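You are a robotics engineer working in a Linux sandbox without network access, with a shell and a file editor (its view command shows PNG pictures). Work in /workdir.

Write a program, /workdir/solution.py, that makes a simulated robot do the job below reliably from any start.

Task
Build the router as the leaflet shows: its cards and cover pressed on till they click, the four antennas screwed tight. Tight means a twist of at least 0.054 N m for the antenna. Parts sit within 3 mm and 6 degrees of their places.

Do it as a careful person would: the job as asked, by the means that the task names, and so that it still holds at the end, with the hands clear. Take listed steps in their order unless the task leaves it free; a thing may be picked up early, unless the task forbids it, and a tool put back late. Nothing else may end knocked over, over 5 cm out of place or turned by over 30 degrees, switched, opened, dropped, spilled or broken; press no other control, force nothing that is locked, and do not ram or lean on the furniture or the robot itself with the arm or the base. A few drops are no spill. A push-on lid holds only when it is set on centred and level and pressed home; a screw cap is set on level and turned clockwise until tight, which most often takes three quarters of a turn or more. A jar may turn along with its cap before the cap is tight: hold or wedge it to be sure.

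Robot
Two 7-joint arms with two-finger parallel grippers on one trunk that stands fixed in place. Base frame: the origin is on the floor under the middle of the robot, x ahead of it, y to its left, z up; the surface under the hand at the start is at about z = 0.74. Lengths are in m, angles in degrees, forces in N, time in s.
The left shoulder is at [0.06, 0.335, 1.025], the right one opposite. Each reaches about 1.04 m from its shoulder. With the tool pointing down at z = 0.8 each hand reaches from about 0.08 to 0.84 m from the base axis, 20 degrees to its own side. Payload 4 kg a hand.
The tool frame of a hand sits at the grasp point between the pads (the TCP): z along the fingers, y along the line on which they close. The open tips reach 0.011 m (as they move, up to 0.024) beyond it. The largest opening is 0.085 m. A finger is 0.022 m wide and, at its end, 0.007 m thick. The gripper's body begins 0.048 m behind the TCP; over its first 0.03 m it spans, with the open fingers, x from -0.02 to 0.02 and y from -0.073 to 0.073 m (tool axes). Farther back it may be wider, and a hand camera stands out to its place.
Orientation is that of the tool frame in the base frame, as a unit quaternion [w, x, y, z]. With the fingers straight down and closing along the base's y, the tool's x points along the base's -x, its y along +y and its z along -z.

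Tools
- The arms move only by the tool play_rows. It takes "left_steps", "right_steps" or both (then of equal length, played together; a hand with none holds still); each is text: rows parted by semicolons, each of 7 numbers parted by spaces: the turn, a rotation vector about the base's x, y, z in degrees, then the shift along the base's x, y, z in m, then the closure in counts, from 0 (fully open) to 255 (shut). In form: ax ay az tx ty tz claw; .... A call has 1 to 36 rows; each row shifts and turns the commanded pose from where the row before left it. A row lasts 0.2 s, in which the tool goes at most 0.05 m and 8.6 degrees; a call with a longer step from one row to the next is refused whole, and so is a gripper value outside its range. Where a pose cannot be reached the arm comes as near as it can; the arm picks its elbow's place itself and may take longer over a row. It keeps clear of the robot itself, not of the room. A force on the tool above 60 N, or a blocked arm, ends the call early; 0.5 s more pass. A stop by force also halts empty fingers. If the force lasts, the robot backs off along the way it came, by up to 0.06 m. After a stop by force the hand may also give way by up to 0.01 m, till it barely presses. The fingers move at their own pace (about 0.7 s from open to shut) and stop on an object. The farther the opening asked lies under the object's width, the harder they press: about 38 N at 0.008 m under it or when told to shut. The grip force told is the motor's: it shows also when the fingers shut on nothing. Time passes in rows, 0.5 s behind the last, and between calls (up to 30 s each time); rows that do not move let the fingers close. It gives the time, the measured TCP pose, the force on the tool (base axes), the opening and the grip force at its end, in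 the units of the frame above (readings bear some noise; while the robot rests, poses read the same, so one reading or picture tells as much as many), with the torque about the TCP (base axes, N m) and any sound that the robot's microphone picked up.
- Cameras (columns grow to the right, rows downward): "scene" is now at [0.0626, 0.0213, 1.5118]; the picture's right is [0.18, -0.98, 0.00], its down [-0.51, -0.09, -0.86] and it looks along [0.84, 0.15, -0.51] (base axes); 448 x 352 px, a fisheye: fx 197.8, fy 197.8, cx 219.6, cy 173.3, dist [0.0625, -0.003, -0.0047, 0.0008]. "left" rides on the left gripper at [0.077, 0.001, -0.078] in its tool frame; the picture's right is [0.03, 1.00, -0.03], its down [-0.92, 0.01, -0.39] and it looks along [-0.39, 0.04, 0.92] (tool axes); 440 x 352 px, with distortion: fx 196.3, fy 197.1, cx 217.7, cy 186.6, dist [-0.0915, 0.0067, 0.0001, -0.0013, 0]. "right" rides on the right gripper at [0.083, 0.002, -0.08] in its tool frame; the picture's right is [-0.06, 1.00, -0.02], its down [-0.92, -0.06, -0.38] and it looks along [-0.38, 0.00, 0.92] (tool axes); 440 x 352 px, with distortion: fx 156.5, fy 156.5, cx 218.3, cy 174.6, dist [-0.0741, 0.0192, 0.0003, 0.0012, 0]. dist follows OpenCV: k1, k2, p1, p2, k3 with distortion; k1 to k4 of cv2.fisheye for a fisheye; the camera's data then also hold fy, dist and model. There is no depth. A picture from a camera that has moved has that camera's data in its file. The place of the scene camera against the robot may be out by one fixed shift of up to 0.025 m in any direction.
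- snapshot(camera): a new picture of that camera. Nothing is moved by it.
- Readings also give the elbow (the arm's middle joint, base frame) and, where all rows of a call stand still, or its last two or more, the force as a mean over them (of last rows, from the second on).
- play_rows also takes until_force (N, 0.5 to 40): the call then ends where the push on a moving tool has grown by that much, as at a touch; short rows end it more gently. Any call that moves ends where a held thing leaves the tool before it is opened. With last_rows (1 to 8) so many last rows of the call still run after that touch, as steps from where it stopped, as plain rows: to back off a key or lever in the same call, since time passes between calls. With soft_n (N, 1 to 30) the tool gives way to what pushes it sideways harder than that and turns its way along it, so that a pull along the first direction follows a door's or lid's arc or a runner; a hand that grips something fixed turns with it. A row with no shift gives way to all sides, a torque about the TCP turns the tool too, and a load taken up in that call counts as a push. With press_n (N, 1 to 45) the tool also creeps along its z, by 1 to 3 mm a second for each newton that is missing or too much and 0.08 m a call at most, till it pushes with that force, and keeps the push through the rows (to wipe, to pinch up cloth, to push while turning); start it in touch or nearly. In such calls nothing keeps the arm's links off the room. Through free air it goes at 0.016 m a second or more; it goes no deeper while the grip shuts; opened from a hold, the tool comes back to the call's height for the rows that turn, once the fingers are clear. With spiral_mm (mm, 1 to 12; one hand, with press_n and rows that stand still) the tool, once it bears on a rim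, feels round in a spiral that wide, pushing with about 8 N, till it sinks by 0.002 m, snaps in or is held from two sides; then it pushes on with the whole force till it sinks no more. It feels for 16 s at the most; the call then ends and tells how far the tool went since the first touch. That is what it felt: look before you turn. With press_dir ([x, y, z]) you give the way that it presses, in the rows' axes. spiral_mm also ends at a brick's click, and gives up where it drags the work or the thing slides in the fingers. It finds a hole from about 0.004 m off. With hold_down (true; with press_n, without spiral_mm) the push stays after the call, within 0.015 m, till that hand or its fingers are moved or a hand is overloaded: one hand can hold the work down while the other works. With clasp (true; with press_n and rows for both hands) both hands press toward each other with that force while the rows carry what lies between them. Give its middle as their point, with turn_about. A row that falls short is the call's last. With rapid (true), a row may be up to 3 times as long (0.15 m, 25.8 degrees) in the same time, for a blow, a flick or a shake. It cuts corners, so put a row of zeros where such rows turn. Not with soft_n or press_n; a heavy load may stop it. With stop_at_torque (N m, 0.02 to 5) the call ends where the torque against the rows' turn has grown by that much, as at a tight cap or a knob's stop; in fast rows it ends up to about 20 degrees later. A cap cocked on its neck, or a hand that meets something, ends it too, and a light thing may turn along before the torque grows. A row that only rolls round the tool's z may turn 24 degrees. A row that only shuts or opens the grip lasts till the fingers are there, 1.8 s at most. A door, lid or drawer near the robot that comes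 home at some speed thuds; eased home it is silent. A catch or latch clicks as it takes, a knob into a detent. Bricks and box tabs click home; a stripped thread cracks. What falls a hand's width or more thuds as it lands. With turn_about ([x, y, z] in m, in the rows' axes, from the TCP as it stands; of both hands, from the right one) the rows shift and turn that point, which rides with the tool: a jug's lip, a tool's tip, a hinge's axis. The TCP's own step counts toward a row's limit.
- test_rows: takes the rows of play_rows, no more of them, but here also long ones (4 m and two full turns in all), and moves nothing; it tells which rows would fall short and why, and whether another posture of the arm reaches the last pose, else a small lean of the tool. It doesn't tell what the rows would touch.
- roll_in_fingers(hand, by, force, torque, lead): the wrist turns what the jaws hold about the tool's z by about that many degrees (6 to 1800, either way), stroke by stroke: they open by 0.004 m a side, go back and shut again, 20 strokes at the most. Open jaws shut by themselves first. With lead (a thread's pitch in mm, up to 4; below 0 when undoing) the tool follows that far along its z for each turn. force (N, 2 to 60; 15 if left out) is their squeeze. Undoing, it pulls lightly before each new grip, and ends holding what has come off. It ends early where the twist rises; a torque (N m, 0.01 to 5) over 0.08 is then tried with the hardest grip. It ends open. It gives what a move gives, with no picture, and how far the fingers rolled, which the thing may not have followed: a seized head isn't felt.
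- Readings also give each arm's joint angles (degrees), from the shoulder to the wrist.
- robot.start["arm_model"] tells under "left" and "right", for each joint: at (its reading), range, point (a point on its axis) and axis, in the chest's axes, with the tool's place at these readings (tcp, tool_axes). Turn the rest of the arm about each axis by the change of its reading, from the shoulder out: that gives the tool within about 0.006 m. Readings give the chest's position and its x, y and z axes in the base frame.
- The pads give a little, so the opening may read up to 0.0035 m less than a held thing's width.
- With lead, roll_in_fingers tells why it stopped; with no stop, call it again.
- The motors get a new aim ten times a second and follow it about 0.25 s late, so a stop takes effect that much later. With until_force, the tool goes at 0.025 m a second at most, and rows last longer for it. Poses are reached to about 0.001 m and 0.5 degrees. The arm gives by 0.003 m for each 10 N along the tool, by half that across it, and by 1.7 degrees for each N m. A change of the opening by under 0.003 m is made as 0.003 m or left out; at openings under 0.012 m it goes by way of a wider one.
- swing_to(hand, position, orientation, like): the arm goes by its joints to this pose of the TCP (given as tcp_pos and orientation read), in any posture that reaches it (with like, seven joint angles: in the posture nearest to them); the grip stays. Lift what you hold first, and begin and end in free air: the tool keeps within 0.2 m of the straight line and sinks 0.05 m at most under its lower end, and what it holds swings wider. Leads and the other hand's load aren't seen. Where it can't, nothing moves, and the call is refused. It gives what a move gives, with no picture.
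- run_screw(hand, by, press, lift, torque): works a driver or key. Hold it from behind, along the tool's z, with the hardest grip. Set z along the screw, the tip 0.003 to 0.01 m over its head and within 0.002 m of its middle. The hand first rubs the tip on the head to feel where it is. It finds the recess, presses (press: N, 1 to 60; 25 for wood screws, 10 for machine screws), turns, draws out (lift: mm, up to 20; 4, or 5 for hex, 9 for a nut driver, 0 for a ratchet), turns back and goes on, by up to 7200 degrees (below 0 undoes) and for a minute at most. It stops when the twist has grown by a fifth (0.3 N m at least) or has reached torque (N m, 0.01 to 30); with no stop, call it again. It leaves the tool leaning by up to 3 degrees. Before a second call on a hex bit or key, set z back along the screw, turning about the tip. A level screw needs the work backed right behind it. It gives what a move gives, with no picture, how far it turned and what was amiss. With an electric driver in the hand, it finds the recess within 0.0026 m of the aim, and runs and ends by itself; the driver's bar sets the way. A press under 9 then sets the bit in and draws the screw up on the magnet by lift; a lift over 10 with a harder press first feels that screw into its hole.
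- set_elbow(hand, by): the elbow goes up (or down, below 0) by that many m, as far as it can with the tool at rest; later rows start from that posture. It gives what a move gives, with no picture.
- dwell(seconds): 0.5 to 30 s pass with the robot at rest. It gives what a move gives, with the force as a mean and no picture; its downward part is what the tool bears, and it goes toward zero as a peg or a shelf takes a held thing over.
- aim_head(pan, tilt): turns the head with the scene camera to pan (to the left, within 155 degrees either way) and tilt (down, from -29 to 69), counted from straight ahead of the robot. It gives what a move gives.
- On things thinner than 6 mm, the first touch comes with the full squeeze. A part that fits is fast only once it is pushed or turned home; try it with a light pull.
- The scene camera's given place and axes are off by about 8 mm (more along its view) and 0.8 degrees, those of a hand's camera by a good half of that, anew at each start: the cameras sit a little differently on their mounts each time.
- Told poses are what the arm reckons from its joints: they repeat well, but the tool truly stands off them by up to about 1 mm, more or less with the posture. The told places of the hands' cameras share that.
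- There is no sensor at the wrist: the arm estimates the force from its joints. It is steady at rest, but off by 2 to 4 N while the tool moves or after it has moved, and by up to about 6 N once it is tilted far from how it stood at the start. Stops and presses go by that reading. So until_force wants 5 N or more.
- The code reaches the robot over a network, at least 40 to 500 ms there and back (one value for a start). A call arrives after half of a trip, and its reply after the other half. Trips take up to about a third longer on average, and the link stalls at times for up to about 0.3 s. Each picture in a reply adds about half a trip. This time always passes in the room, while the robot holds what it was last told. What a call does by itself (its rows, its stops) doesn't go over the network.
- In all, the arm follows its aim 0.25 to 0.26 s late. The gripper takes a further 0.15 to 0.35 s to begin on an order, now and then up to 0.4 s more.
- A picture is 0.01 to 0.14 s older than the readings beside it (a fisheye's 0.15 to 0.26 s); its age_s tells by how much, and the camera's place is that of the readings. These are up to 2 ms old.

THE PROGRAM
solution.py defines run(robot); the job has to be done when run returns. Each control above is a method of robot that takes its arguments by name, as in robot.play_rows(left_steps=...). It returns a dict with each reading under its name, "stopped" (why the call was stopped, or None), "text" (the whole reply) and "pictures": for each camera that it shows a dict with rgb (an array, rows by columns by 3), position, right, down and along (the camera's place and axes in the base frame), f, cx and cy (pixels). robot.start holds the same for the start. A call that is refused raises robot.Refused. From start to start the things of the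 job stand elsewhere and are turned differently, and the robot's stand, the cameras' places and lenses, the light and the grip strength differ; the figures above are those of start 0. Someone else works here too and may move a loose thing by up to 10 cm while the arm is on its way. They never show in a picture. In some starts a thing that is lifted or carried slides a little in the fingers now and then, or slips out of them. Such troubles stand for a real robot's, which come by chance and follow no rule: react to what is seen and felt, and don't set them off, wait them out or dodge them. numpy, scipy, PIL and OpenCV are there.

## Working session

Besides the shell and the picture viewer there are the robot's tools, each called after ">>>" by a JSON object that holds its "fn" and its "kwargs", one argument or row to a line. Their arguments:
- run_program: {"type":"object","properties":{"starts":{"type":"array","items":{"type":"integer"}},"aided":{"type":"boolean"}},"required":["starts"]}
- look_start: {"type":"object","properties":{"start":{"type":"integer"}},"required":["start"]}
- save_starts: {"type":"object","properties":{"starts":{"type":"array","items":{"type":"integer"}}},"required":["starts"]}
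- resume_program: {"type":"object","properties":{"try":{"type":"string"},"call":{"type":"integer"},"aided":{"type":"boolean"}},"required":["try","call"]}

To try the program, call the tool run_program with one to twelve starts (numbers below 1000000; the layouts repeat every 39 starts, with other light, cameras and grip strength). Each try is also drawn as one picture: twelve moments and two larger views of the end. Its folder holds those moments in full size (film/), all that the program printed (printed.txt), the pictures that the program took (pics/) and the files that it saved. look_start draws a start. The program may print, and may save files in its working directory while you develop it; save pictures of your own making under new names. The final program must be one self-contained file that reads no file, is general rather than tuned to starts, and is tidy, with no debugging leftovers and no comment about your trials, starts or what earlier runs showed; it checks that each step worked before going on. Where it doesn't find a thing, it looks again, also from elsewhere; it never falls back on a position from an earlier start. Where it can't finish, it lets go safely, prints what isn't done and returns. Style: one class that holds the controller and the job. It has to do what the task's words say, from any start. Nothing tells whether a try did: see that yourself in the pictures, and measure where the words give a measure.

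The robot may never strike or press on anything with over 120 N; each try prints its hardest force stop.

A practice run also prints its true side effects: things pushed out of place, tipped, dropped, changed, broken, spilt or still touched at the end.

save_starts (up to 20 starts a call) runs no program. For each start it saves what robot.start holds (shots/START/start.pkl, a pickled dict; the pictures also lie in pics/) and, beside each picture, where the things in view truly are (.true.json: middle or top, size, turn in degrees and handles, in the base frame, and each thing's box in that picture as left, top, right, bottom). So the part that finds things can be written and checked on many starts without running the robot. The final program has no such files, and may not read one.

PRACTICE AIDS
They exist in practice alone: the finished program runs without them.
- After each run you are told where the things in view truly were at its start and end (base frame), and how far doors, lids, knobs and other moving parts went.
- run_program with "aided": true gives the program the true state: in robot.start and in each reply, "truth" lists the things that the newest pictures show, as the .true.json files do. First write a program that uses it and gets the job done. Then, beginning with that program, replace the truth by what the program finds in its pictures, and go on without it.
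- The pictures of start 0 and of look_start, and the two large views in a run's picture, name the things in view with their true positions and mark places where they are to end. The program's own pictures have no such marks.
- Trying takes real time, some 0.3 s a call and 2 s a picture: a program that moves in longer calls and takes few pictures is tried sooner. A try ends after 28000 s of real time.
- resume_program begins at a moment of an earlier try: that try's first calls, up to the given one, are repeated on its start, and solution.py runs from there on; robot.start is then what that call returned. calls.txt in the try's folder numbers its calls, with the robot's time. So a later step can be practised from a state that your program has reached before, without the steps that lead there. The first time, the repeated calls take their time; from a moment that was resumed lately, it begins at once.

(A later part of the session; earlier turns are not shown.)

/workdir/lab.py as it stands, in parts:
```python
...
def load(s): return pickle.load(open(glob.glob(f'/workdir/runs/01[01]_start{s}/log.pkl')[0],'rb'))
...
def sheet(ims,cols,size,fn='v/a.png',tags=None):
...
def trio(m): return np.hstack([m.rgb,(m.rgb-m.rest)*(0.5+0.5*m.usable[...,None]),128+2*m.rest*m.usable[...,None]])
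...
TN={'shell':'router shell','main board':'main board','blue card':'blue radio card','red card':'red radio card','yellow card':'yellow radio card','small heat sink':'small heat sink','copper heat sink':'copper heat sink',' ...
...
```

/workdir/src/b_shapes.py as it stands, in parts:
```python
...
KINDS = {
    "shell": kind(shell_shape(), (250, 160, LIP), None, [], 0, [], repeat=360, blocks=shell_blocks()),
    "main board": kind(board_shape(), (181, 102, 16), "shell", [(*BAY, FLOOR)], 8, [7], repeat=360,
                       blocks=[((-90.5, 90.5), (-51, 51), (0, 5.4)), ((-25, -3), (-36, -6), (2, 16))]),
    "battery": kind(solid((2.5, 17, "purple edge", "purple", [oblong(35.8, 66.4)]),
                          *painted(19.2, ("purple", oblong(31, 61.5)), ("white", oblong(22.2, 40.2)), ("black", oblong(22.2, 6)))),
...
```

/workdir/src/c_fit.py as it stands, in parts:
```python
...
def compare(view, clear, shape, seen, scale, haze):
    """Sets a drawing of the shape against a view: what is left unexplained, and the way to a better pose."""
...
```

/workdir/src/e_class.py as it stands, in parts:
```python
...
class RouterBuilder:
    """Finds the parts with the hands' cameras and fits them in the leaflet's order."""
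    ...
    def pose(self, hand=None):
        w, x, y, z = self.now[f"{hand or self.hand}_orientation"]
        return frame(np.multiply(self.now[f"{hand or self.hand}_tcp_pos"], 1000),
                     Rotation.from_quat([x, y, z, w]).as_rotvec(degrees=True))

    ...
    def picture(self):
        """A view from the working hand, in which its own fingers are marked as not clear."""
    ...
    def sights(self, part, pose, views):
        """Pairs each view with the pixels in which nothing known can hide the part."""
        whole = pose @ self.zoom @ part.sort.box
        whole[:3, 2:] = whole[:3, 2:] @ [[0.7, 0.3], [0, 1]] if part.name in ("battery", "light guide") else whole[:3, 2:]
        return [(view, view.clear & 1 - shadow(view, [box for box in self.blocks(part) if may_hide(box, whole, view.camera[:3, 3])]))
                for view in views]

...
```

```bash
cd /workdir && cat > lg.sh <<'E'
#!/bin/bash
# lg.sh run pattern
sed -e 's/stopped in row \([0-9]*\) ([a-z]* hand): /r\1 /; s/the force on the tool changed by as much as was asked[^{]*/TOUCH /; s/; the co[^{]*/ /; s/{} //g; s/, .press_dir.: \[0, 0, -1\]//; s/the [a-z]* tool went since the first touch/went/; s/ M \[[^]]*\]//; s/  */ /g; s/\[ /[/g' "$1" | tr -d "'" | grep -E "${2:-.}"
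E
chmod +x lg.sh; for s in 0 3 8 14; do echo "#### $s"; ./lg.sh runs/012_start$s/moves.txt 'install|plan|check_load|spiral|heard|left the|take|sits|feel|press |check_base' | awk '{print} /press blue/{exit}' | cut -c1-190; done
```

```text
#### 0
[84 p39 t179] === install main board wall 244
[88 p41 t185] sits main board False [325.71 -153.73 -3.98] 3.6 -2.9
[88 p41 t185] plan main board left cost 1.0 w 20 open 37 lean 4 -> left cost 0.9 w 20 open 37 lean 0 True
[97 p42 t202] feel [-0.19 0.35 -0.47 -0.18 -0.05 0.39]
[99 p42 t205] take main board True 20.5 [49. 68. -9. 34. 6. 75. -48.]
[101 p43 t208] check_load [-0.22 0.42 0. -0.02 -0.01 0.24] None err [0.2 -0.5 -1.1] yaw -0.1 tilt 0.3/1
[101 p43 t208] check_base [0.31 0.41 0.04] err [0.6 -1.2 -1.8] yaw 0.1 tilt 0.0/0
[106 p43 t216] feel [0.85 -0.04 6.36 -0. -0.61 0.32]
[107 p43 t230] play_ l {press_n: 8, spiral_mm: 3} r3 it sank and bears again, or is held from two sides {went: [-0.0065, -0.0006, -0.0042]} F [-0.1, 0.3, -0.5] [663.1 84.1 787.9] w 0.0205 37
[113 p45 t236] check_base [-0.17 -0.8 0.06] err [0.8 0. -1.8] yaw 0.2 tilt 0.0/0
[113 p45 t236] sits main board True [0.68 -1.36 0. ] 0.0 0.0
[113 p45 t236] === install blue card wall 323
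[118 p47 t246] sits blue card False [426.39 93.12 -10.95] 0.0 -84.9
[118 p47 t246] plan blue card right cost 1.5 w 39 open 55 lean 10 -> right cost 1.5 w 39 open 55 lean 10 False
[123 p48 t253] feel [0.2 0.25 -0.4 0.24 0.02 0.22]
[125 p48 t257] take blue card True 38.7 [1. 63. -2. 47. 2. 60. -1.]
[127 p49 t260] check_load [1.44 -0.06 -2.33 -0.03 1.39 0.02] None err [0.7 0.7 2.4] yaw -0.3 tilt 1.2/0
[133 p49 t267] feel [-0.31 -0.53 3.12 0.24 -0.05 0.31]
[139 p51 t273] sits blue card False [142.16 -158.94 -10.92] 0.0 -45.0
[139 p51 t273] plan blue card left cost 1.0 w 28 open 44 lean 0 -> left cost 1.4 w 28 open 40 lean 0 True
[148 p52 t288] feel [-0.4 0.14 -0.88 -0.31 0.14 0.23]
[150 p52 t291] take blue card True 27.5 [32. 52. -6. 72. 5. 56. 10.]
[152 p53 t294] check_load [1.04 0.45 0. 0. 0. -0.24] None err [0.2 -0.5 -0.3] yaw 0.4 tilt 0.0/0
[152 p53 t294] check_base [0.07 0.22 0.07] err [0. -0.9 -1. ] yaw 0.3 tilt 0.0/0
[158 p53 t302] feel [0.47 0.08 1.45 -0. -0.09 0.08]
[164 p55 t308] check_base [-0.73 0.02 0.01] err [0.1 -0.2 -1. ] yaw 0.3 tilt 0.0/0
[164 p55 t308] sits blue card False [0.35 0.08 1.79] 0.3 0.1
[164 p55 t308] plan blue card left cost 3.1 w 28 open 36 lean -0 -> left cost 8.6 w 28 open 33 lean 0 True
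[171 p56 t319] feel [0.09 -0.09 -0.52 0.02 0.24 -0.05]
[173 p56 t321] take blue card True 27.5 [19. 64. 7. 41. -6. 75. -12.]
[175 p57 t323] check_load [0.01 0.52 -0. -0. 0. -0.3 ] None err [0.3 -0.8 -0.4] yaw 0.6 tilt 0.1/0
[175 p57 t323] check_base [0.5 0.01 0.07] err [0.1 -0.7 -1. ] yaw 0.4 tilt 0.0/0
[182 p57 t333] feel [1.28 -0.26 1.77 0.08 0.09 0.07]
[188 p59 t339] check_base [-0.21 0.3 -0.04] err [-0.6 -0.5 -1. ] yaw 0.3 tilt 0.0/0
[188 p59 t339] sits blue card False [-0.25 -0.33 1.67] 0.6 0.1
[188 p59 t339] plan blue card left cost 3.1 w 28 open 36 lean -1 -> left cost 3.1 w 28 open 36 lean 0 True
[195 p60 t348] feel [1.04 -0.24 -0.18 0.21 -0.18 -0.1 ]
[197 p60 t350] take blue card True 27.5 [20. 64. 10. 41. -8. 75. -11.]
[199 p61 t352] check_load [0.13 0.62 0. -0. 0. -0.02] None err [0.2 -0.6 -0.1] yaw 0.3 tilt 0.2/1
[199 p61 t352] check_base [0.14 -0.12 0.05] err [-0.7 -0.6 -1. ] yaw 0.4 tilt 0.0/0
[206 p61 t362] feel [0.68 -0.39 2.02 0.07 -0.07 -0.12]
[207 p61 t371] play_ l {press_n: 8, spiral_mm: 3} r3 it sank and bears again, or is held from two sides {went: [-0.002, 0.0006, 0.0004]} F [0.5, -0.4, -0.5] [711.5 129.2 786.8] w 0.0275 38.3
[213 p63 t377] check_base [-0.44 -0.16 -0.1 ] err [0.1 -0.2 -1. ] yaw 0.3 tilt 0.1/0
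[213 p63 t377] sits blue card False [0.23 -0.47 2.49] 0.3 -0.1
[213 p63 t377] plan blue card left cost 3.1 w 28 open 36 lean 0 -> left cost 8.6 w 28 open 33 lean 0 True
[220 p64 t386] feel [0.28 0.05 -0.46 -0.01 0.17 -0.04]
[222 p64 t389] take blue card True 27.5 [21. 64. 11. 41. -10. 75. -10.]
[224 p65 t391] check_load [-0.08 0.39 0. -0. 0. -0.22] None err [1.1 -0.8 -0. ] yaw -0.3 tilt 0.3/0
[224 p65 t391] check_base [0.19 -0.27 -0.05] err [-0.2 -0.4 -1. ] yaw 0.2 tilt 0.1/0
[231 p65 t400] feel [0.3 -0.28 2.26 0.15 -0.18 -0. ]
[232 p65 t408] play_ l {press_n: 8, spiral_mm: 3} r3 it sank and bears again, or is held from two sides {went: [0.0028, -0.0002, 0.0001]} F [-1.9, 1.8, -0.3] [715. 128.4 787.2] w 0.0275 37.8
[238 p67 t416] check_base [0.24 2.52 0.08] err [-0.7 -0.7 -1. ] yaw 0.3 tilt 0.1/0
[238 p67 t416] sits blue card False [0.48 -0.12 1.79] 1.1 -0.0
[238 p67 t416] plan blue card left cost 1.4 w 28 open 40 lean -1 -> left cost 3.1 w 28 open 36 lean 0 True
[245 p68 t426] feel [-0.09 0.36 -0.88 -0. -0.02 0. ]
[247 p68 t429] take blue card True 27.5 [21. 65. 13. 40. -12. 76. -10.]
[249 p69 t431] check_load [0.23 0.55 0. -0. 0.01 -0.08] None err [-0.1 -1.4 0.2] yaw 0.3 tilt 0.3/0
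[249 p69 t431] check_base [0.68 0.07 -0.04] err [-0.6 -0.4 -1. ] yaw 0.3 tilt 0.1/0
[256 p69 t441] feel [0.29 -0.14 1.56 0.14 0.23 0.17]
[262 p71 t447] check_base [-0.18 0.25 -0.02] err [-0.4 -0.2 -1. ] yaw 0.3 tilt 0.1/0
[262 p71 t447] sits blue card True [0.05 0.31 1.57] 0.9 0.1
[264 p71 t453] feel [0.1 0.17 0.18 -0.37 -0.17 -0.11]
[267 p71 t458] play_ l {press_n: 45} {heard: snap} F [-20.5, 5.7, 45.3] [715. 127.5 790.1] w 0.0 28.1
[268 p71 t459] press blue card False
#### 3
[71 p33 t174] === install main board wall 200
[75 p35 t181] sits main board False [376.08 -182.43 -6.57] 11.8 -179.8
[75 p35 t181] plan main board right cost 1.6 w 21 open 38 lean 2 -> right cost 2.8 w 21 open 38 lean -10 True
[82 p36 t191] feel [-0.02 -0.33 0.38 0.09 0.13 0.1 ]
[84 p36 t194] take main board True 21.3 [-8. 30. 0. 117. -1. 32. 11.]
[86 p37 t200] check_load [-0.55 0.45 0.09 0.02 0.01 0.21] None err [-1.2 1.1 -1.6] yaw -0.1 tilt 0.1/0
[86 p37 t200] check_base [-0.45 -0.09 0.1 ] err [0.4 1.4 -2.3] yaw 0.2 tilt 0.0/0
[93 p37 t210] feel [-0.15 0.19 -0.19 -0.08 -0.09 -0.2 ]
[99 p39 t220] check_base [0.51 -0.54 -0.15] err [-0.1 0.9 -2.3] yaw 0.0 tilt 0.0/0
[99 p39 t220] sits main board True [-0.35 0.46 0. ] 0.0 0.0
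[99 p39 t220] === install blue card wall 251
[103 p41 t226] sits blue card False [361.33 -50.16 -11.37] 0.0 27.4
[103 p41 t226] plan blue card right cost 1.7 w 29 open 41 lean 10 -> right cost 3.4 w 29 open 37 lean 10 True
[111 p42 t237] feel [0.05 0.85 4.38 -0.11 -0.25 0.16]
[113 p42 t238] take blue card False 41.7 [-4. 41. -9. 98. 2. 32. 25.]
[117 p44 t243] sits blue card False [361.13 -50.23 -11.37] 0.0 27.7
[117 p44 t243] plan blue card right cost 1.7 w 29 open 41 lean 10 -> right cost 3.4 w 29 open 37 lean 10 True
[124 p45 t252] feel [-0.74 -0.16 0.38 -0.1 0.11 0.27]
[126 p45 t255] take blue card True 28.8 [-3. 40. -8. 98. 2. 33. 26.]
[128 p46 t258] check_load [0.38 -0.17 -2.36 -0.68 2.16 0.09] None err [0.7 0.2 1. ] yaw -0.0 tilt 2.0/0
[128 p46 t258] check_base [0.1 -0.05 -0.05] err [-1.5 0.4 -1.2] yaw 0.0 tilt 0.0/0
[135 p46 t268] feel [-0.07 0.83 3.88 -0.12 -0.12 0.01]
[136 p46 t276] play_ r {press_n: 8, spiral_mm: 3} r3 it sank and bears again, or is held from two sides {went: [-0.002, -0.0039, 0.0002]} F [1.7, 3.0, 2.3] [618.7 76.5 790.9] w 0.0288 47.1
[142 p48 t283] check_base [1.65 -2.5 0.11] err [-0.9 0.7 -1.2] yaw 0.1 tilt 0.0/0
[142 p48 t283] sits blue card False [0.65 -0.1 1.63] 0.7 0.2
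[142 p48 t283] plan blue card left cost 1.4 w 29 open 41 lean 1 -> left cost 1.4 w 29 open 41 lean 0 True
[150 p49 t297] feel [0.25 -0.34 0.31 -0.16 -0.01 -0.34]
[152 p49 t300] take blue card True 28.8 [22. 53. -6. 65. 6. 62. -30.]
[154 p50 t301] check_load [3.81 1.31 -5.15 0.69 3.22 1.01] None err [4.7 -0.7 4.2] yaw -0.8 tilt 3.3/1
[154 p50 t301] check_base [0.13 0.94 -0.02] err [0. 0.6 -1.2] yaw 0.1 tilt 0.0/0
[159 p50 t308] feel [-0.36 0.14 6.95 -0.07 0.12 -0.02]
[160 p50 t325] play_ l {press_n: 8, spiral_mm: 3} {went: [0.0022, -0.0013, -0.0007]} F [-3.2, 3.4, 7.1] [619.9 77.9 789.3] w 0.0288 46.1
[166 p52 t332] check_base [-0.22 1.44 -0.01] err [-0.5 0.8 -1.2] yaw 0.1 tilt 0.0/0
[166 p52 t332] sits blue card False [-0.79 -4.82 2.41] 9.4 0.2
[166 p52 t332] plan blue card right cost 1.3 w 29 open 45 lean 10 -> right cost 1.7 w 29 open 41 lean 10 True
[175 p53 t350] feel [-0.27 0.75 -1.06 0.05 -0.25 -0.13]
[177 p53 t353] take blue card True 28.8 [36. 63. -9. 43. 14. 71. -41.]
[179 p54 t355] check_load [0.51 0.08 0.09 0.07 0. -0.36] None err [0.3 0.5 0.3] yaw 0.6 tilt 0.5/2
[179 p54 t355] check_base [-0.68 -0.27 0.04] err [-0.8 0.5 -1.2] yaw 0.1 tilt 0.0/0
[186 p54 t364] feel [0.23 -0.34 2.89 0.51 -0.08 0.01]
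[187 p54 t382] play_ r {press_n: 8, spiral_mm: 3} {went: [0.0012, 0.0004, -0.0001]} F [-2.9, 3.6, 8.6] [621.9 79.3 790.8] w 0.0288 46.8
[193 p56 t388] check_base [-1.47 0.45 -0.12] err [-1.4 1. -1.2] yaw 0.0 tilt 0.0/0
[193 p56 t388] sits blue card False [-0.74 1.96 7.79] 19.1 1.1
[193 p56 t388] plan blue card right cost 1.1 w 29 open 45 lean 19 -> right cost 8.7 w 29 open 34 lean 0 True
[195 p57 t395] take blue card False 45.3 [31. 52. -8. 73. 9. 37. -40.]
[199 p59 t399] check_base [0.17 0.15 -0.04] err [-1.3 0.8 -1.2] yaw -0.0 tilt 0.0/0
[199 p59 t399] sits blue card False [-1.12 0.71 4.82] 12.2 0.5
[199 p59 t399] plan blue card right cost 1.1 w 29 open 45 lean 12 -> right cost 8.7 w 29 open 34 lean 0 True
[206 p60 t409] feel [-0.18 -0.98 0.74 0.26 0.03 -0.19]
[208 p60 t412] take blue card True 28.8 [33. 66. -8. 36. 8. 77. -37.]
[210 p61 t414] check_load [2.02 0.53 -2.57 0.07 2.27 0.96] None err [2.1 -0.4 2.5] yaw -1.0 tilt 2.4/1
[210 p61 t414] check_base [1.06 0.03 -0.23] err [-1.2 0.8 -1.2] yaw -0.3 tilt 0.0/0
[215 p61 t421] feel [-0.17 -0.47 5.22 -0.06 -0.11 -0.19]
[216 p61 t439] play_ r {press_n: 8, spiral_mm: 3} {went: [0.0011, -0.0016, -0.0009]} F [1.8, 6.1, 7.8] [622.5 77.7 789.4] w 0.0288 46.6
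[222 p63 t446] check_base [0.45 -0.61 0.48] err [-0.8 0.3 -1.2] yaw 0.2 tilt 0.1/0
[222 p63 t446] sits blue card True [0.33 -0.39 1.58] 0.4 0.3
[224 p63 t452] feel [0.34 0.7 0.02 0.14 -0.07 -0.07]
[227 p63 t457] play_ r {press_n: 45} {heard: snap} F [-13.4, -9.4, 45.2] [623.4 80.8 792.3] w 0.0 36.7
[228 p63 t458] press blue card False
#### 8
[66 p31 t150] === install main board wall 215
[70 p33 t155] sits main board False [431.79 -128.86 -9.49] 0.0 -120.7
[70 p33 t155] plan main board right cost 1.0 w 29 open 45 lean 0 -> right cost 1.2 w 29 open 45 lean 0 True
[77 p34 t164] feel [0.19 -0.45 -0.47 0.23 -0.06 -0.09]
[79 p34 t168] take main board True 28.3 [-10. 44. -1. 86. 1. 50. -18.]
[81 p35 t172] check_load [-0.12 0.32 0. -0.01 0. 0.36] None err [-1.8 0.5 -1.5] yaw -0.6 tilt 0.2/0
[81 p35 t172] check_base [-1.49 -0.99 -0.18] err [-1.8 1.4 -2.4] yaw -0.3 tilt 0.0/0
[89 p35 t184] feel [0.45 0.13 4.16 0.4 -0.27 0.05]
[90 p35 t194] play_ r {press_n: 8, spiral_mm: 3} r3 it sank and bears again, or is held from two sides {went: [0.0, 0.0012, -0.0048]} F [0.3, 0.2, -0.1] [643.3 30.8 793.7] w 0.0283 43.5
[96 p37 t201] check_base [0.84 0.06 -0.12] err [-1.6 0.5 -2.4] yaw -0.4 tilt 0.0/0
[96 p37 t201] sits main board False [-0.6 -0.1 2.61] 0.6 -0.4
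[96 p37 t201] plan main board right cost 0.9 w 21 open 37 lean 1 -> right cost 0.9 w 21 open 37 lean 0 True
[103 p38 t217] feel [0.32 0.63 -0.4 0. -0.12 0.02]
[105 p38 t220] take main board True 20.7 [30. 64. -5. 39. 4. 77. -30.]
[107 p39 t222] check_load [-0.04 -0.42 0. -0. 0. -0.02] None err [-1.9 1.1 -1.9] yaw -0.3 tilt 0.2/0
[107 p39 t222] check_base [-0.11 0.19 -0.03] err [-1.5 0.7 -2.4] yaw -0.4 tilt 0.0/0
[116 p39 t235] feel [1.24 0.06 5.6 0.38 -0.38 -0.23]
[117 p39 t245] play_ r {press_n: 8, spiral_mm: 3} r3 it sank and bears again, or is held from two sides {went: [-0.0027, -0.0024, -0.0065]} F [-0.1, 0.1, 1.7] [643.2 26.1 794.7] w 0.0213 43.
[123 p41 t251] check_base [0.65 -0.25 0.4 ] err [-1.7 1. -2.4] yaw -0.0 tilt 0.0/0
[123 p41 t251] sits main board False [0.48 -0.97 1.99] 0.8 0.3
[123 p41 t251] plan main board right cost 0.9 w 21 open 37 lean 1 -> right cost 0.9 w 21 open 37 lean 0 True
[130 p42 t266] feel [-0. 0.19 -1. -0.35 0.21 0.02]
[132 p42 t269] take main board True 20.7 [31. 64. -2. 39. 2. 77. -28.]
[134 p43 t270] check_load [-0.53 -0.34 0. 0.01 0.01 0.09] None err [-1.8 0.5 -1. ] yaw 0.1 tilt 0.3/0
[134 p43 t270] check_base [0.12 -0.14 0.08] err [-1.8 0.9 -2.4] yaw 0.1 tilt 0.1/0
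[140 p43 t279] feel [-0.64 0.42 -0.01 -0.19 0.04 -0.03]
[146 p45 t285] check_base [0.22 0.19 -0.01] err [-1.6 0.6 -2.4] yaw 0.0 tilt 0.1/0
[146 p45 t285] sits main board True [-0.3 0.01 0. ] 0.0 -0.3
[146 p45 t285] === install blue card wall 404
[150 p47 t290] sits blue card False [367.21 185.03 -18.86] 0.0 69.4
[150 p47 t290] plan blue card right cost 18.5 w 40 open 56 lean 30 -> right cost 4.3 w 40 open 56 lean 30 False
[155 p48 t299] feel [-0.28 0.4 0.21 -0.1 0.26 -0.05]
[157 p48 t302] take blue card True 40.1 [11. 68. 10. 41. 5. 44. -30.]
[159 p49 t309] check_load [0.27 0.77 2.55 2.58 -5.06 2.44] None err [-2. -0.3 -2.2] yaw -0.2 tilt 6.4/4
[165 p49 t316] feel [0.02 0.61 0.32 -0.16 -0.09 0.17]
[171 p51 t323] sits blue card False [63.77 -158.64 -11.23] 0.0 -0.0
[171 p51 t323] plan blue card left cost 1.1 w 29 open 45 lean 0 -> left cost 3.1 w 29 open 36 lean 0 True
[179 p52 t336] feel [-0.04 0.61 -0.91 0.34 0.24 -0.1 ]
[181 p52 t339] take blue card True 28.3 [28. 50. -13. 76. 12. 56. -47.]
[183 p53 t342] check_load [0.28 0.4 -0. -0. 0. 0.06] None err [-0.5 -0.7 -1.7] yaw -0.3 tilt 0.2/0
[183 p53 t342] check_base [0.48 0.45 0.26] err [-1.6 0.2 -1.4] yaw 0.0 tilt 0.0/0
[189 p53 t349] feel [0.52 -0.81 1.07 0.12 0.13 -0.2 ]
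[195 p55 t355] check_base [-0.33 0.66 0.01] err [-1. 0.6 -1.4] yaw 0.0 tilt 0.0/0
[195 p55 t355] sits blue card False [0.64 0.14 1.84] 0.8 0.1
[195 p55 t355] plan blue card left cost 1.4 w 29 open 41 lean -1 -> left cost 3.1 w 29 open 36 lean 0 True
[202 p56 t364] feel [0.2 0.16 -1.84 0.16 -0.2 0.07]
[204 p56 t367] take blue card True 28.3 [20. 62. -8. 44. 8. 74. -30.]
[206 p57 t369] check_load [0.63 0.15 0. -0. 0. 0.03] None err [-0.7 -0.4 -1. ] yaw 0.2 tilt 0.4/1
[206 p57 t369] check_base [0.13 0.07 0.13] err [-0.9 0.5 -1.4] yaw 0.2 tilt 0.0/0
[213 p57 t378] feel [0.76 0.13 2.37 -0.37 -0.03 0.04]
[214 p57 t388] play_ l {press_n: 8, spiral_mm: 3} r3 it sank and bears again, or is held from two sides {went: [-0.0039, -0.001, 0.0002]} F [1.4, -0.9, -0.9] [682. 77.3 796.1] w 0.0283 43.6
[220 p59 t394] check_base [0.19 -2.6 -0.29] err [-1.5 0.1 -1.4] yaw -0.1 tilt 0.0/0
[220 p59 t394] sits blue card True [0.24 -0.58 1.43] 0.6 0.1
[222 p59 t400] feel [0.54 -0.94 0.32 0.31 -0.18 -0.17]
[224 p59 t403] play_ l {press_n: 32} {heard: snap} F [-8.8, 2.9, 31.1] [684.5 76.6 799.5] w 0.0 33.8
[226 p59 t406] press blue card False
#### 14
[74 p35 t164] === install main board wall 238
[78 p37 t169] sits main board False [302.31 -151.26 -2.57] 0.7 165.7
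[78 p37 t169] plan main board left cost 2.8 w 21 open 37 lean -9 -> left cost 1.7 w 21 open 37 lean -10 True
[86 p38 t184] feel [0.49 0.42 -0.59 -0.19 0.05 -0.13]
[88 p38 t187] take main board True 20.8 [39. 70. -33. 32. 38. 75. 133.]
[90 p39 t194] check_load [0.57 0.28 -0.1 -0.09 -0.02 -0.49] None err [-0.3 -0.3 1.1] yaw 0.7 tilt 0.2/4
[90 p39 t194] check_base [0.24 0.32 0.04] err [1. -0.5 -2.8] yaw 0.4 tilt 0.0/0
[97 p39 t203] feel [0.06 -0.86 5.15 0.03 -0.2 0.07]
[98 p39 t220] play_ l {press_n: 8, spiral_mm: 3} {went: [-0.0018, 0.0015, -0.0051]} F [4.8, -3.8, 4.6] [686.6 148.5 794.9] w 0.0212 40.1
[105 p41 t228] check_base [-0.52 0.09 -0.45] err [1. -0. -2.7] yaw -0.0 tilt 0.0/0
[105 p41 t228] sits main board True [-0.52 -0.57 0. ] 0.0 -0.5
[105 p41 t228] === install blue card wall 331
[109 p43 t234] sits blue card False [142.04 -230.33 -13.11] 13.3 28.0
[109 p43 t234] plan blue card left cost 1.4 w 29 open 45 lean 13 -> left cost 8.6 w 29 open 34 lean 0 True
[116 p44 t243] feel [-0.06 -0.74 -0.13 -0.18 -0.26 0.03]
[118 p44 t246] take blue card True 28.4 [42. 39. 7. 100. 8. 31. -75.]
[120 p45 t249] check_load [-0.11 0.61 -0. 0. -0. -0.23] None err [0.3 -1.1 0.1] yaw 0.1 tilt 0.4/0
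[120 p45 t249] check_base [0.78 -0.6 -0.08] err [-0.2 -0.4 -0.7] yaw 0.4 tilt 0.0/0
[127 p45 t258] feel [0.51 0.19 2.68 -0.24 0.14 -0.09]
[128 p45 t264] play_ l {press_n: 8, spiral_mm: 3} r3 it sank and bears again, or is held from two sides {went: [-0.0042, 0.0013, 0.0003]} F [0.7, -0.3, -0.4] [725. 199.3 796. ] w 0.0284 39.8
[134 p47 t270] check_base [-1. -1.07 0.98] err [0.7 -0.4 -0.7] yaw 0.4 tilt 0.0/0
[134 p47 t270] sits blue card False [-0.25 -0.43 2.41] 0.8 0.2
[134 p47 t270] plan blue card left cost 3.1 w 29 open 37 lean 1 -> left cost 8.6 w 29 open 34 lean 0 True
[141 p48 t279] feel [-0.28 -0.08 0.42 -0.01 0.2 -0.02]
[143 p48 t282] take blue card True 28.4 [10. 62. -4. 43. 4. 74. -16.]
[145 p49 t283] check_load [-0.14 0.35 -0. -0. -0. -0.48] None err [0.4 -0.4 0.4] yaw 0.0 tilt 0.4/0
[145 p49 t283] check_base [0.15 -0.67 -0.16] err [0. -0.6 -0.7] yaw 0.2 tilt 0.0/0
[152 p49 t292] feel [0.66 -0.53 2.71 0.11 0.16 -0.09]
[153 p49 t301] play_ l {press_n: 8, spiral_mm: 3} r3 it sank and bears again, or is held from two sides {went: [-0.0021, -0.0005, 0.0002]} F [1.6, 0.7, 0.8] [725.5 197.9 796.2] w 0.0284 39.8
[159 p51 t306] check_base [0.8 0.46 0.16] err [-0.5 -0.4 -0.7] yaw 0.4 tilt 0.0/0
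[159 p51 t306] sits blue card False [0.31 -0.7 2.92] 0.4 0.7
[159 p51 t306] plan blue card left cost 1.7 w 29 open 41 lean 10 -> left cost 3.3 w 29 open 37 lean 10 True
[166 p52 t315] feel [0.1 -0.13 -0.01 0.38 0.09 -0.01]
[168 p52 t318] take blue card True 28.4 [12. 54. -0. 63. 3. 53. -18.]
[170 p53 t318] check_load [0.28 0.31 0.05 0.09 0. -0.5 ] None err [0.6 -1. 1.1] yaw 1.1 tilt 0.2/1
[170 p53 t318] check_base [0.13 -0.28 -0.19] err [-0.8 -0.6 -0.7] yaw 0.2 tilt 0.0/0
[177 p53 t327] feel [0.92 0.26 3.38 -0.46 -0.39 -0.07]
[178 p53 t337] play_ l {press_n: 8, spiral_mm: 3} r3 it sank and bears again, or is held from two sides {went: [-0.0024, -0.0004, 0.0003]} F [1.4, 0.9, 0.8] [723.1 197.8 798.6] w 0.0284 39.9
[184 p55 t342] check_base [0.23 0.34 0.24] err [-0.4 -0.8 -0.7] yaw 0.4 tilt 0.0/0
[184 p55 t342] sits blue card False [0.41 -0.68 3.02] 1.1 0.1
[184 p55 t342] plan blue card left cost 1.4 w 29 open 41 lean 1 -> left cost 1.4 w 29 open 41 lean 0 True
[191 p56 t351] feel [0.53 -0.69 -0.62 -0.24 -0.04 0.18]
[193 p56 t354] take blue card True 28.4 [11. 62. 1. 43. -1. 74. -14.]
[195 p57 t355] check_load [0.41 0.24 -0. 0. 0. -0.55] None err [0.8 -0.4 0.2] yaw 0.9 tilt 0.2/1
[195 p57 t355] check_base [0.92 -0.61 -0.14] err [-1. -0.7 -0.7] yaw 0.3 tilt 0.0/0
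[202 p57 t364] feel [1.17 0.23 3.05 -0.24 -0.28 0.02]
[203 p57 t381] play_ l {press_n: 8, spiral_mm: 3} {went: [0.0015, 0.0001, -0.0001]} F [-1.9, 3.9, 7.6] [729.1 197.1 795.4] w 0.0284 39.8
[210 p59 t388] check_base [-0.72 2.2 0.2 ] err [-0.8 -0.9 -0.7] yaw 0.5 tilt 0.1/0
[210 p59 t388] sits blue card False [0.63 0.27 2.69] 0.7 -0.1
[210 p59 t388] plan blue card left cost 1.4 w 29 open 41 lean 1 -> left cost 1.4 w 29 open 41 lean 0 True
[217 p60 t397] feel [-0.49 0.41 -0. -0.23 0.01 -0.1 ]
[219 p60 t400] take blue card True 28.4 [12. 63. 4. 42. -4. 75. -13.]
[221 p61 t402] check_load [0.16 0.21 -0. -0. -0. -0.54] None err [0.4 -0.2 0.6] yaw 0.9 tilt 0.1/1
[221 p61 t402] check_base [0.19 -0.14 -0.05] err [-0.9 -1.1 -0.7] yaw 0.4 tilt 0.1/0
[228 p61 t411] feel [0.54 -0.58 2.69 -0.14 -0.33 -0.03]
[229 p61 t428] play_ l {press_n: 8, spiral_mm: 3} {went: [0.0001, -0.0006, 0.0]} F [1.6, 2.3, 7.0] [728.3 196.2 795.3] w 0.0284 40.0
[235 p63 t434] check_base [0.99 0.67 0.08] err [-0.2 -0. -0.7] yaw 0.5 tilt 0.1/0
[235 p63 t434] sits blue card False [0.26 0.07 2.32] 1.0 0.9
[235 p63 t434] plan blue card left cost 1.4 w 29 open 41 lean 1 -> left cost 1.4 w 29 open 41 lean 0 True
[242 p64 t443] feel [-0.25 0.63 0.91 -0.09 -0.21 -0.09]
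[244 p64 t446] take blue card True 28.4 [13. 63. 7. 42. -6. 75. -13.]
[246 p65 t447] check_load [0.97 0.04 -2.15 -0.49 0.72 -0.71] None err [1.3 -1. 2.4] yaw 1.1 tilt 0.6/1
[246 p65 t447] check_base [0.04 -0.36 -0.04] err [-0.6 -1.1 -0.7] yaw 0.5 tilt 0.1/0
[253 p65 t456] feel [0.81 -0.33 4.5 -0.05 -0.13 -0.01]
[254 p65 t474] play_ l {press_n: 8, spiral_mm: 3} {went: [0.0002, 0.0001, -0.0001]} F [1.1, -1.5, 7.6] [728.4 196.1 796.1] w 0.0284 39.7
[260 p67 t480] check_base [-0.03 -0.04 0.14] err [-0.6 -0.1 -0.7] yaw 0.6 tilt 0.1/0
[260 p67 t480] sits blue card False [0.26 -0.2 2.27] 0.7 0.5
[260 p67 t480] plan blue card left cost 1.4 w 29 open 41 lean 1 -> left cost 1.4 w 29 open 41 lean 0 True
[267 p68 t489] feel [-0.16 0.57 0.85 0.14 0.2 -0.28]
[269 p68 t491] take blue card True 28.4 [14. 63. 8. 42. -8. 75. -12.]
[271 p69 t493] check_load [0.49 0.52 -0. -0. 0. -0.72] None err [0.9 -0.5 0.5] yaw 1.2 tilt 0.4/1
[271 p69 t493] check_base [-0.09 -0.22 0.15] err [-0.8 -1. -0.7] yaw -0.2 tilt 0.1/0
[278 p69 t502] feel [0.7 0.18 2.81 0.09 -0.37 -0.07]
[279 p69 t512] play_ l {press_n: 8, spiral_mm: 3} r3 it sank and bears again, or is held from two sides {went: [-0.0025, 0.0007, 0.0002]} F [0.4, 0.2, 0.3] [725.3 197.7 797. ] w 0.0284 39.9
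[285 p71 t518] check_base [-1.34 -1.25 -0.36] err [-0.2 -0.7 -0.7] yaw 0.4 tilt 0.1/0
[285 p71 t518] sits blue card False [0.08 -0.5 2.46] 1.0 -0.9
[285 p71 t518] plan blue card left cost 1.4 w 29 open 41 lean 1 -> left cost 1.4 w 29 open 41 lean 0 True
[292 p72 t526] feel [0.32 -0.4 -0.68 0.13 -0.08 0.14]
[294 p72 t530] take blue card True 28.4 [14. 63. 10. 43. -9. 75. -10.]
[296 p73 t530] check_load [0.51 0.68 -0. 0. -0. -0.51] None err [0.5 -1. 0.6] yaw 0.8 tilt 0.1/0
[296 p73 t530] check_base [0.69 -0.32 -0.08] err [-0.5 -0.4 -0.7] yaw 0.3 tilt 0.1/0
[303 p73 t540] feel [0.86 -0.1 2.54 0.07 -0.19 -0.17]
[304 p73 t557] play_ l {press_n: 8, spiral_mm: 3} {went: [-0.0015, 0.0018, -0.0001]} F [3.0, -3.0, 8.5] [725.5 199.6 794.9] w 0.0284 40.2
[310 p75 t564] check_base [-2.09 0.38 0.09] err [-0.2 -0.3 -0.7] yaw 0.4 tilt 0.1/0
[310 p75 t564] sits blue card False [-0.23 -0.57 2.65] 0.6 0.1
[310 p75 t564] plan blue card left cost 3.1 w 29 open 37 lean 1 -> left cost 8.6 w 29 open 34 lean 0 True
[317 p76 t573] feel [-0.16 0.19 0.13 0.06 -0.16 0.07]
[319 p76 t575] take blue card True 28.4 [15. 63. 12. 43. -11. 75. -10.]
[321 p77 t576] check_load [0.05 0.3 -0. -0. 0. -0.38] None err [-0.2 -0.9 -0.4] yaw 0.5 tilt 0.2/0
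[321 p77 t576] check_base [0.03 -0.7 -0.23] err [-0.9 -0.4 -0.7] yaw 0.2 tilt 0.1/0
[328 p77 t585] feel [0.44 -0.29 2.41 0.07 -0.1 0.29]
[329 p77 t594] play_ l {press_n: 8, spiral_mm: 3} r3 it sank and bears again, or is held from two sides {went: [0.0028, 0.0001, 0.0003]} F [1.5, -0.6, 0.3] [729. 198.9 795.1] w 0.0284 39.8
[335 p79 t599] check_base [0.29 3.35 0.43] err [-0.5 -0.5 -0.7] yaw 0.6 tilt 0.1/0
[335 p79 t599] sits blue card False [0.33 0.18 2.59] 0.7 0.3
[335 p79 t599] plan blue card left cost 3.1 w 29 open 37 lean 1 -> left cost 8.6 w 29 open 34 lean 0 True
[342 p80 t608] feel [0.37 0.78 0.87 -0.01 0.31 0. ]
[344 p80 t611] take blue card True 28.4 [15. 64. 13. 41. -13. 76. -10.]
[346 p81 t613] check_load [-0.28 0.34 -0. -0. -0. -0.29] None err [0.7 -1.2 1. ] yaw 0.7 tilt 0.1/1
[346 p81 t613] check_base [0.01 -0.63 -0.08] err [-1.2 -0.5 -0.7] yaw 0.5 tilt 0.1/0
[353 p81 t622] feel [0.08 -0.27 2.55 -0.15 -0.11 0.08]
[354 p81 t632] play_ l {press_n: 8, spiral_mm: 3} r3 it sank and bears again, or is held from two sides {went: [-0.0033, -0.0022, 0.0003]} F [1.3, -0.8, 0.7] [726.1 196.7 796.7] w 0.0284 39.
```

```bash
cd /workdir && cat >> lab.py <<'E'
def pics(run):
    f=open(f'/workdir/runs/{run}/pics.pkl','rb');L=[]
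    while True:
        try: L.append(pickle.load(f))
        except EOFError: return L
def builder(l):
    b=RouterBuilder.__new__(RouterBuilder); vars(b).update(pickle.loads(pickle.dumps(l['world']))); b.now=l['state']
    for p in b.parts: p.sort=KINDS[p.name]
    return b
def review(l):
    b=builder(l); b.robot=Record(snapshot=lambda camera:{'pictures':{camera:l['pic']}}); v=b.picture(); v.truth=l['truth']; return v
def near(l,name,pose):
    T=[t for t in l['truth'] if t['name']==TN[name]]
    return min(T,key=lambda t:norm(np.array(t['centre'])*1000-pose[:3,3])) if T else None
E
./lg.sh runs/012_start3/moves.txt 'refine blue' | sed -n '9,18p' | cut -c1-150; du -sh runs/012_start3; cat > t10.py <<'E'
from lab import *
ims=[];tags=[]
for run,idx in (('012_start3',(45,49,53)),('012_start1',(41,47)),('012_start0',(48,52)),('012_start8',(48,))):
    L=pics(run)
    for i in idx:
        b=builder(L[i]);v=review(L[i]);p=b.load.part;si=b.sights(p,p.pose,[v])
        m=compare(*si[0],p.sort.shape,inv(v.camera)@p.pose,b.scale,0.5); ims+=[L[i]['pic']['rgb'][60:320,40:400],trio(m)];tags+=[run+' %d'%i,'']
out=[]
for a,t in zip(ims[::2],ims[1::2]):
    k=min(560/t.shape[1],260/t.shape[0]);t=cv2.resize(t,None,fx=k,fy=k,interpolation=cv2.INTER_CUBIC);z=np.zeros((260,925,3));z[:,:360]=a;z[:t.shape[0],360:360+t.shape[1]]=t[:260];out.append(z)
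sheet(out,2,(925,260),tags=tags[::2])
E
python t10.py
```

```text
[119 p45 t246] refine blue card 0.88 3 [586. -283. 749.] err [-0.8 0.2 -1. ] yaw -0.2 tilt 0.0/0
[142 p48 t283] refine blue card 0.83 2 [621. 77. 762.] err [-0.3 -0.5 -1. ] yaw -0.7 tilt 0.7/0
[145 p49 t290] refine blue card 0.82 3 [621. 78. 761.] err [-0.2 -0.4 -1.3] yaw -0.5 tilt 0.8/0
[166 p52 t332] refine blue card 0.21 2 [626. 79. 765.] err [7.7 0.5 2.4] yaw -1.6 tilt 21.6/5
[166 p52 t332] refine blue card 0.85 2 [618. 79. 762.] err [-0.3 1.3 -0.2] yaw -0.7 tilt 9.4/5
[166 p52 t332] refine blue card 0.00 2 [619. 78. 749.] err [-0.2 1.2 -14. ] yaw -3.0 tilt 0.0/5
[166 p52 t332] refine blue card 0.00 2 [688. 101. 778.] err [69.6 23.2 15.2] yaw 7.1 tilt 17.6/5
[166 p52 t332] refine blue card 0.18 2 [714. 16. 734.] err [93.1 -60.7 -28.9] yaw -5.9 tilt 20.5/5
[166 p52 t332] refine blue card 0.17 2 [715. -21. 734.] err [94.2 -97.7 -28.6] yaw -6.7 tilt 21.3/5
[170 p53 t343] refine blue card 0.87 3 [618. 77. 763.] err [-0.4 0.6 -0.1] yaw 0.0 tilt 5.5/5
63M	runs/012_start3
```

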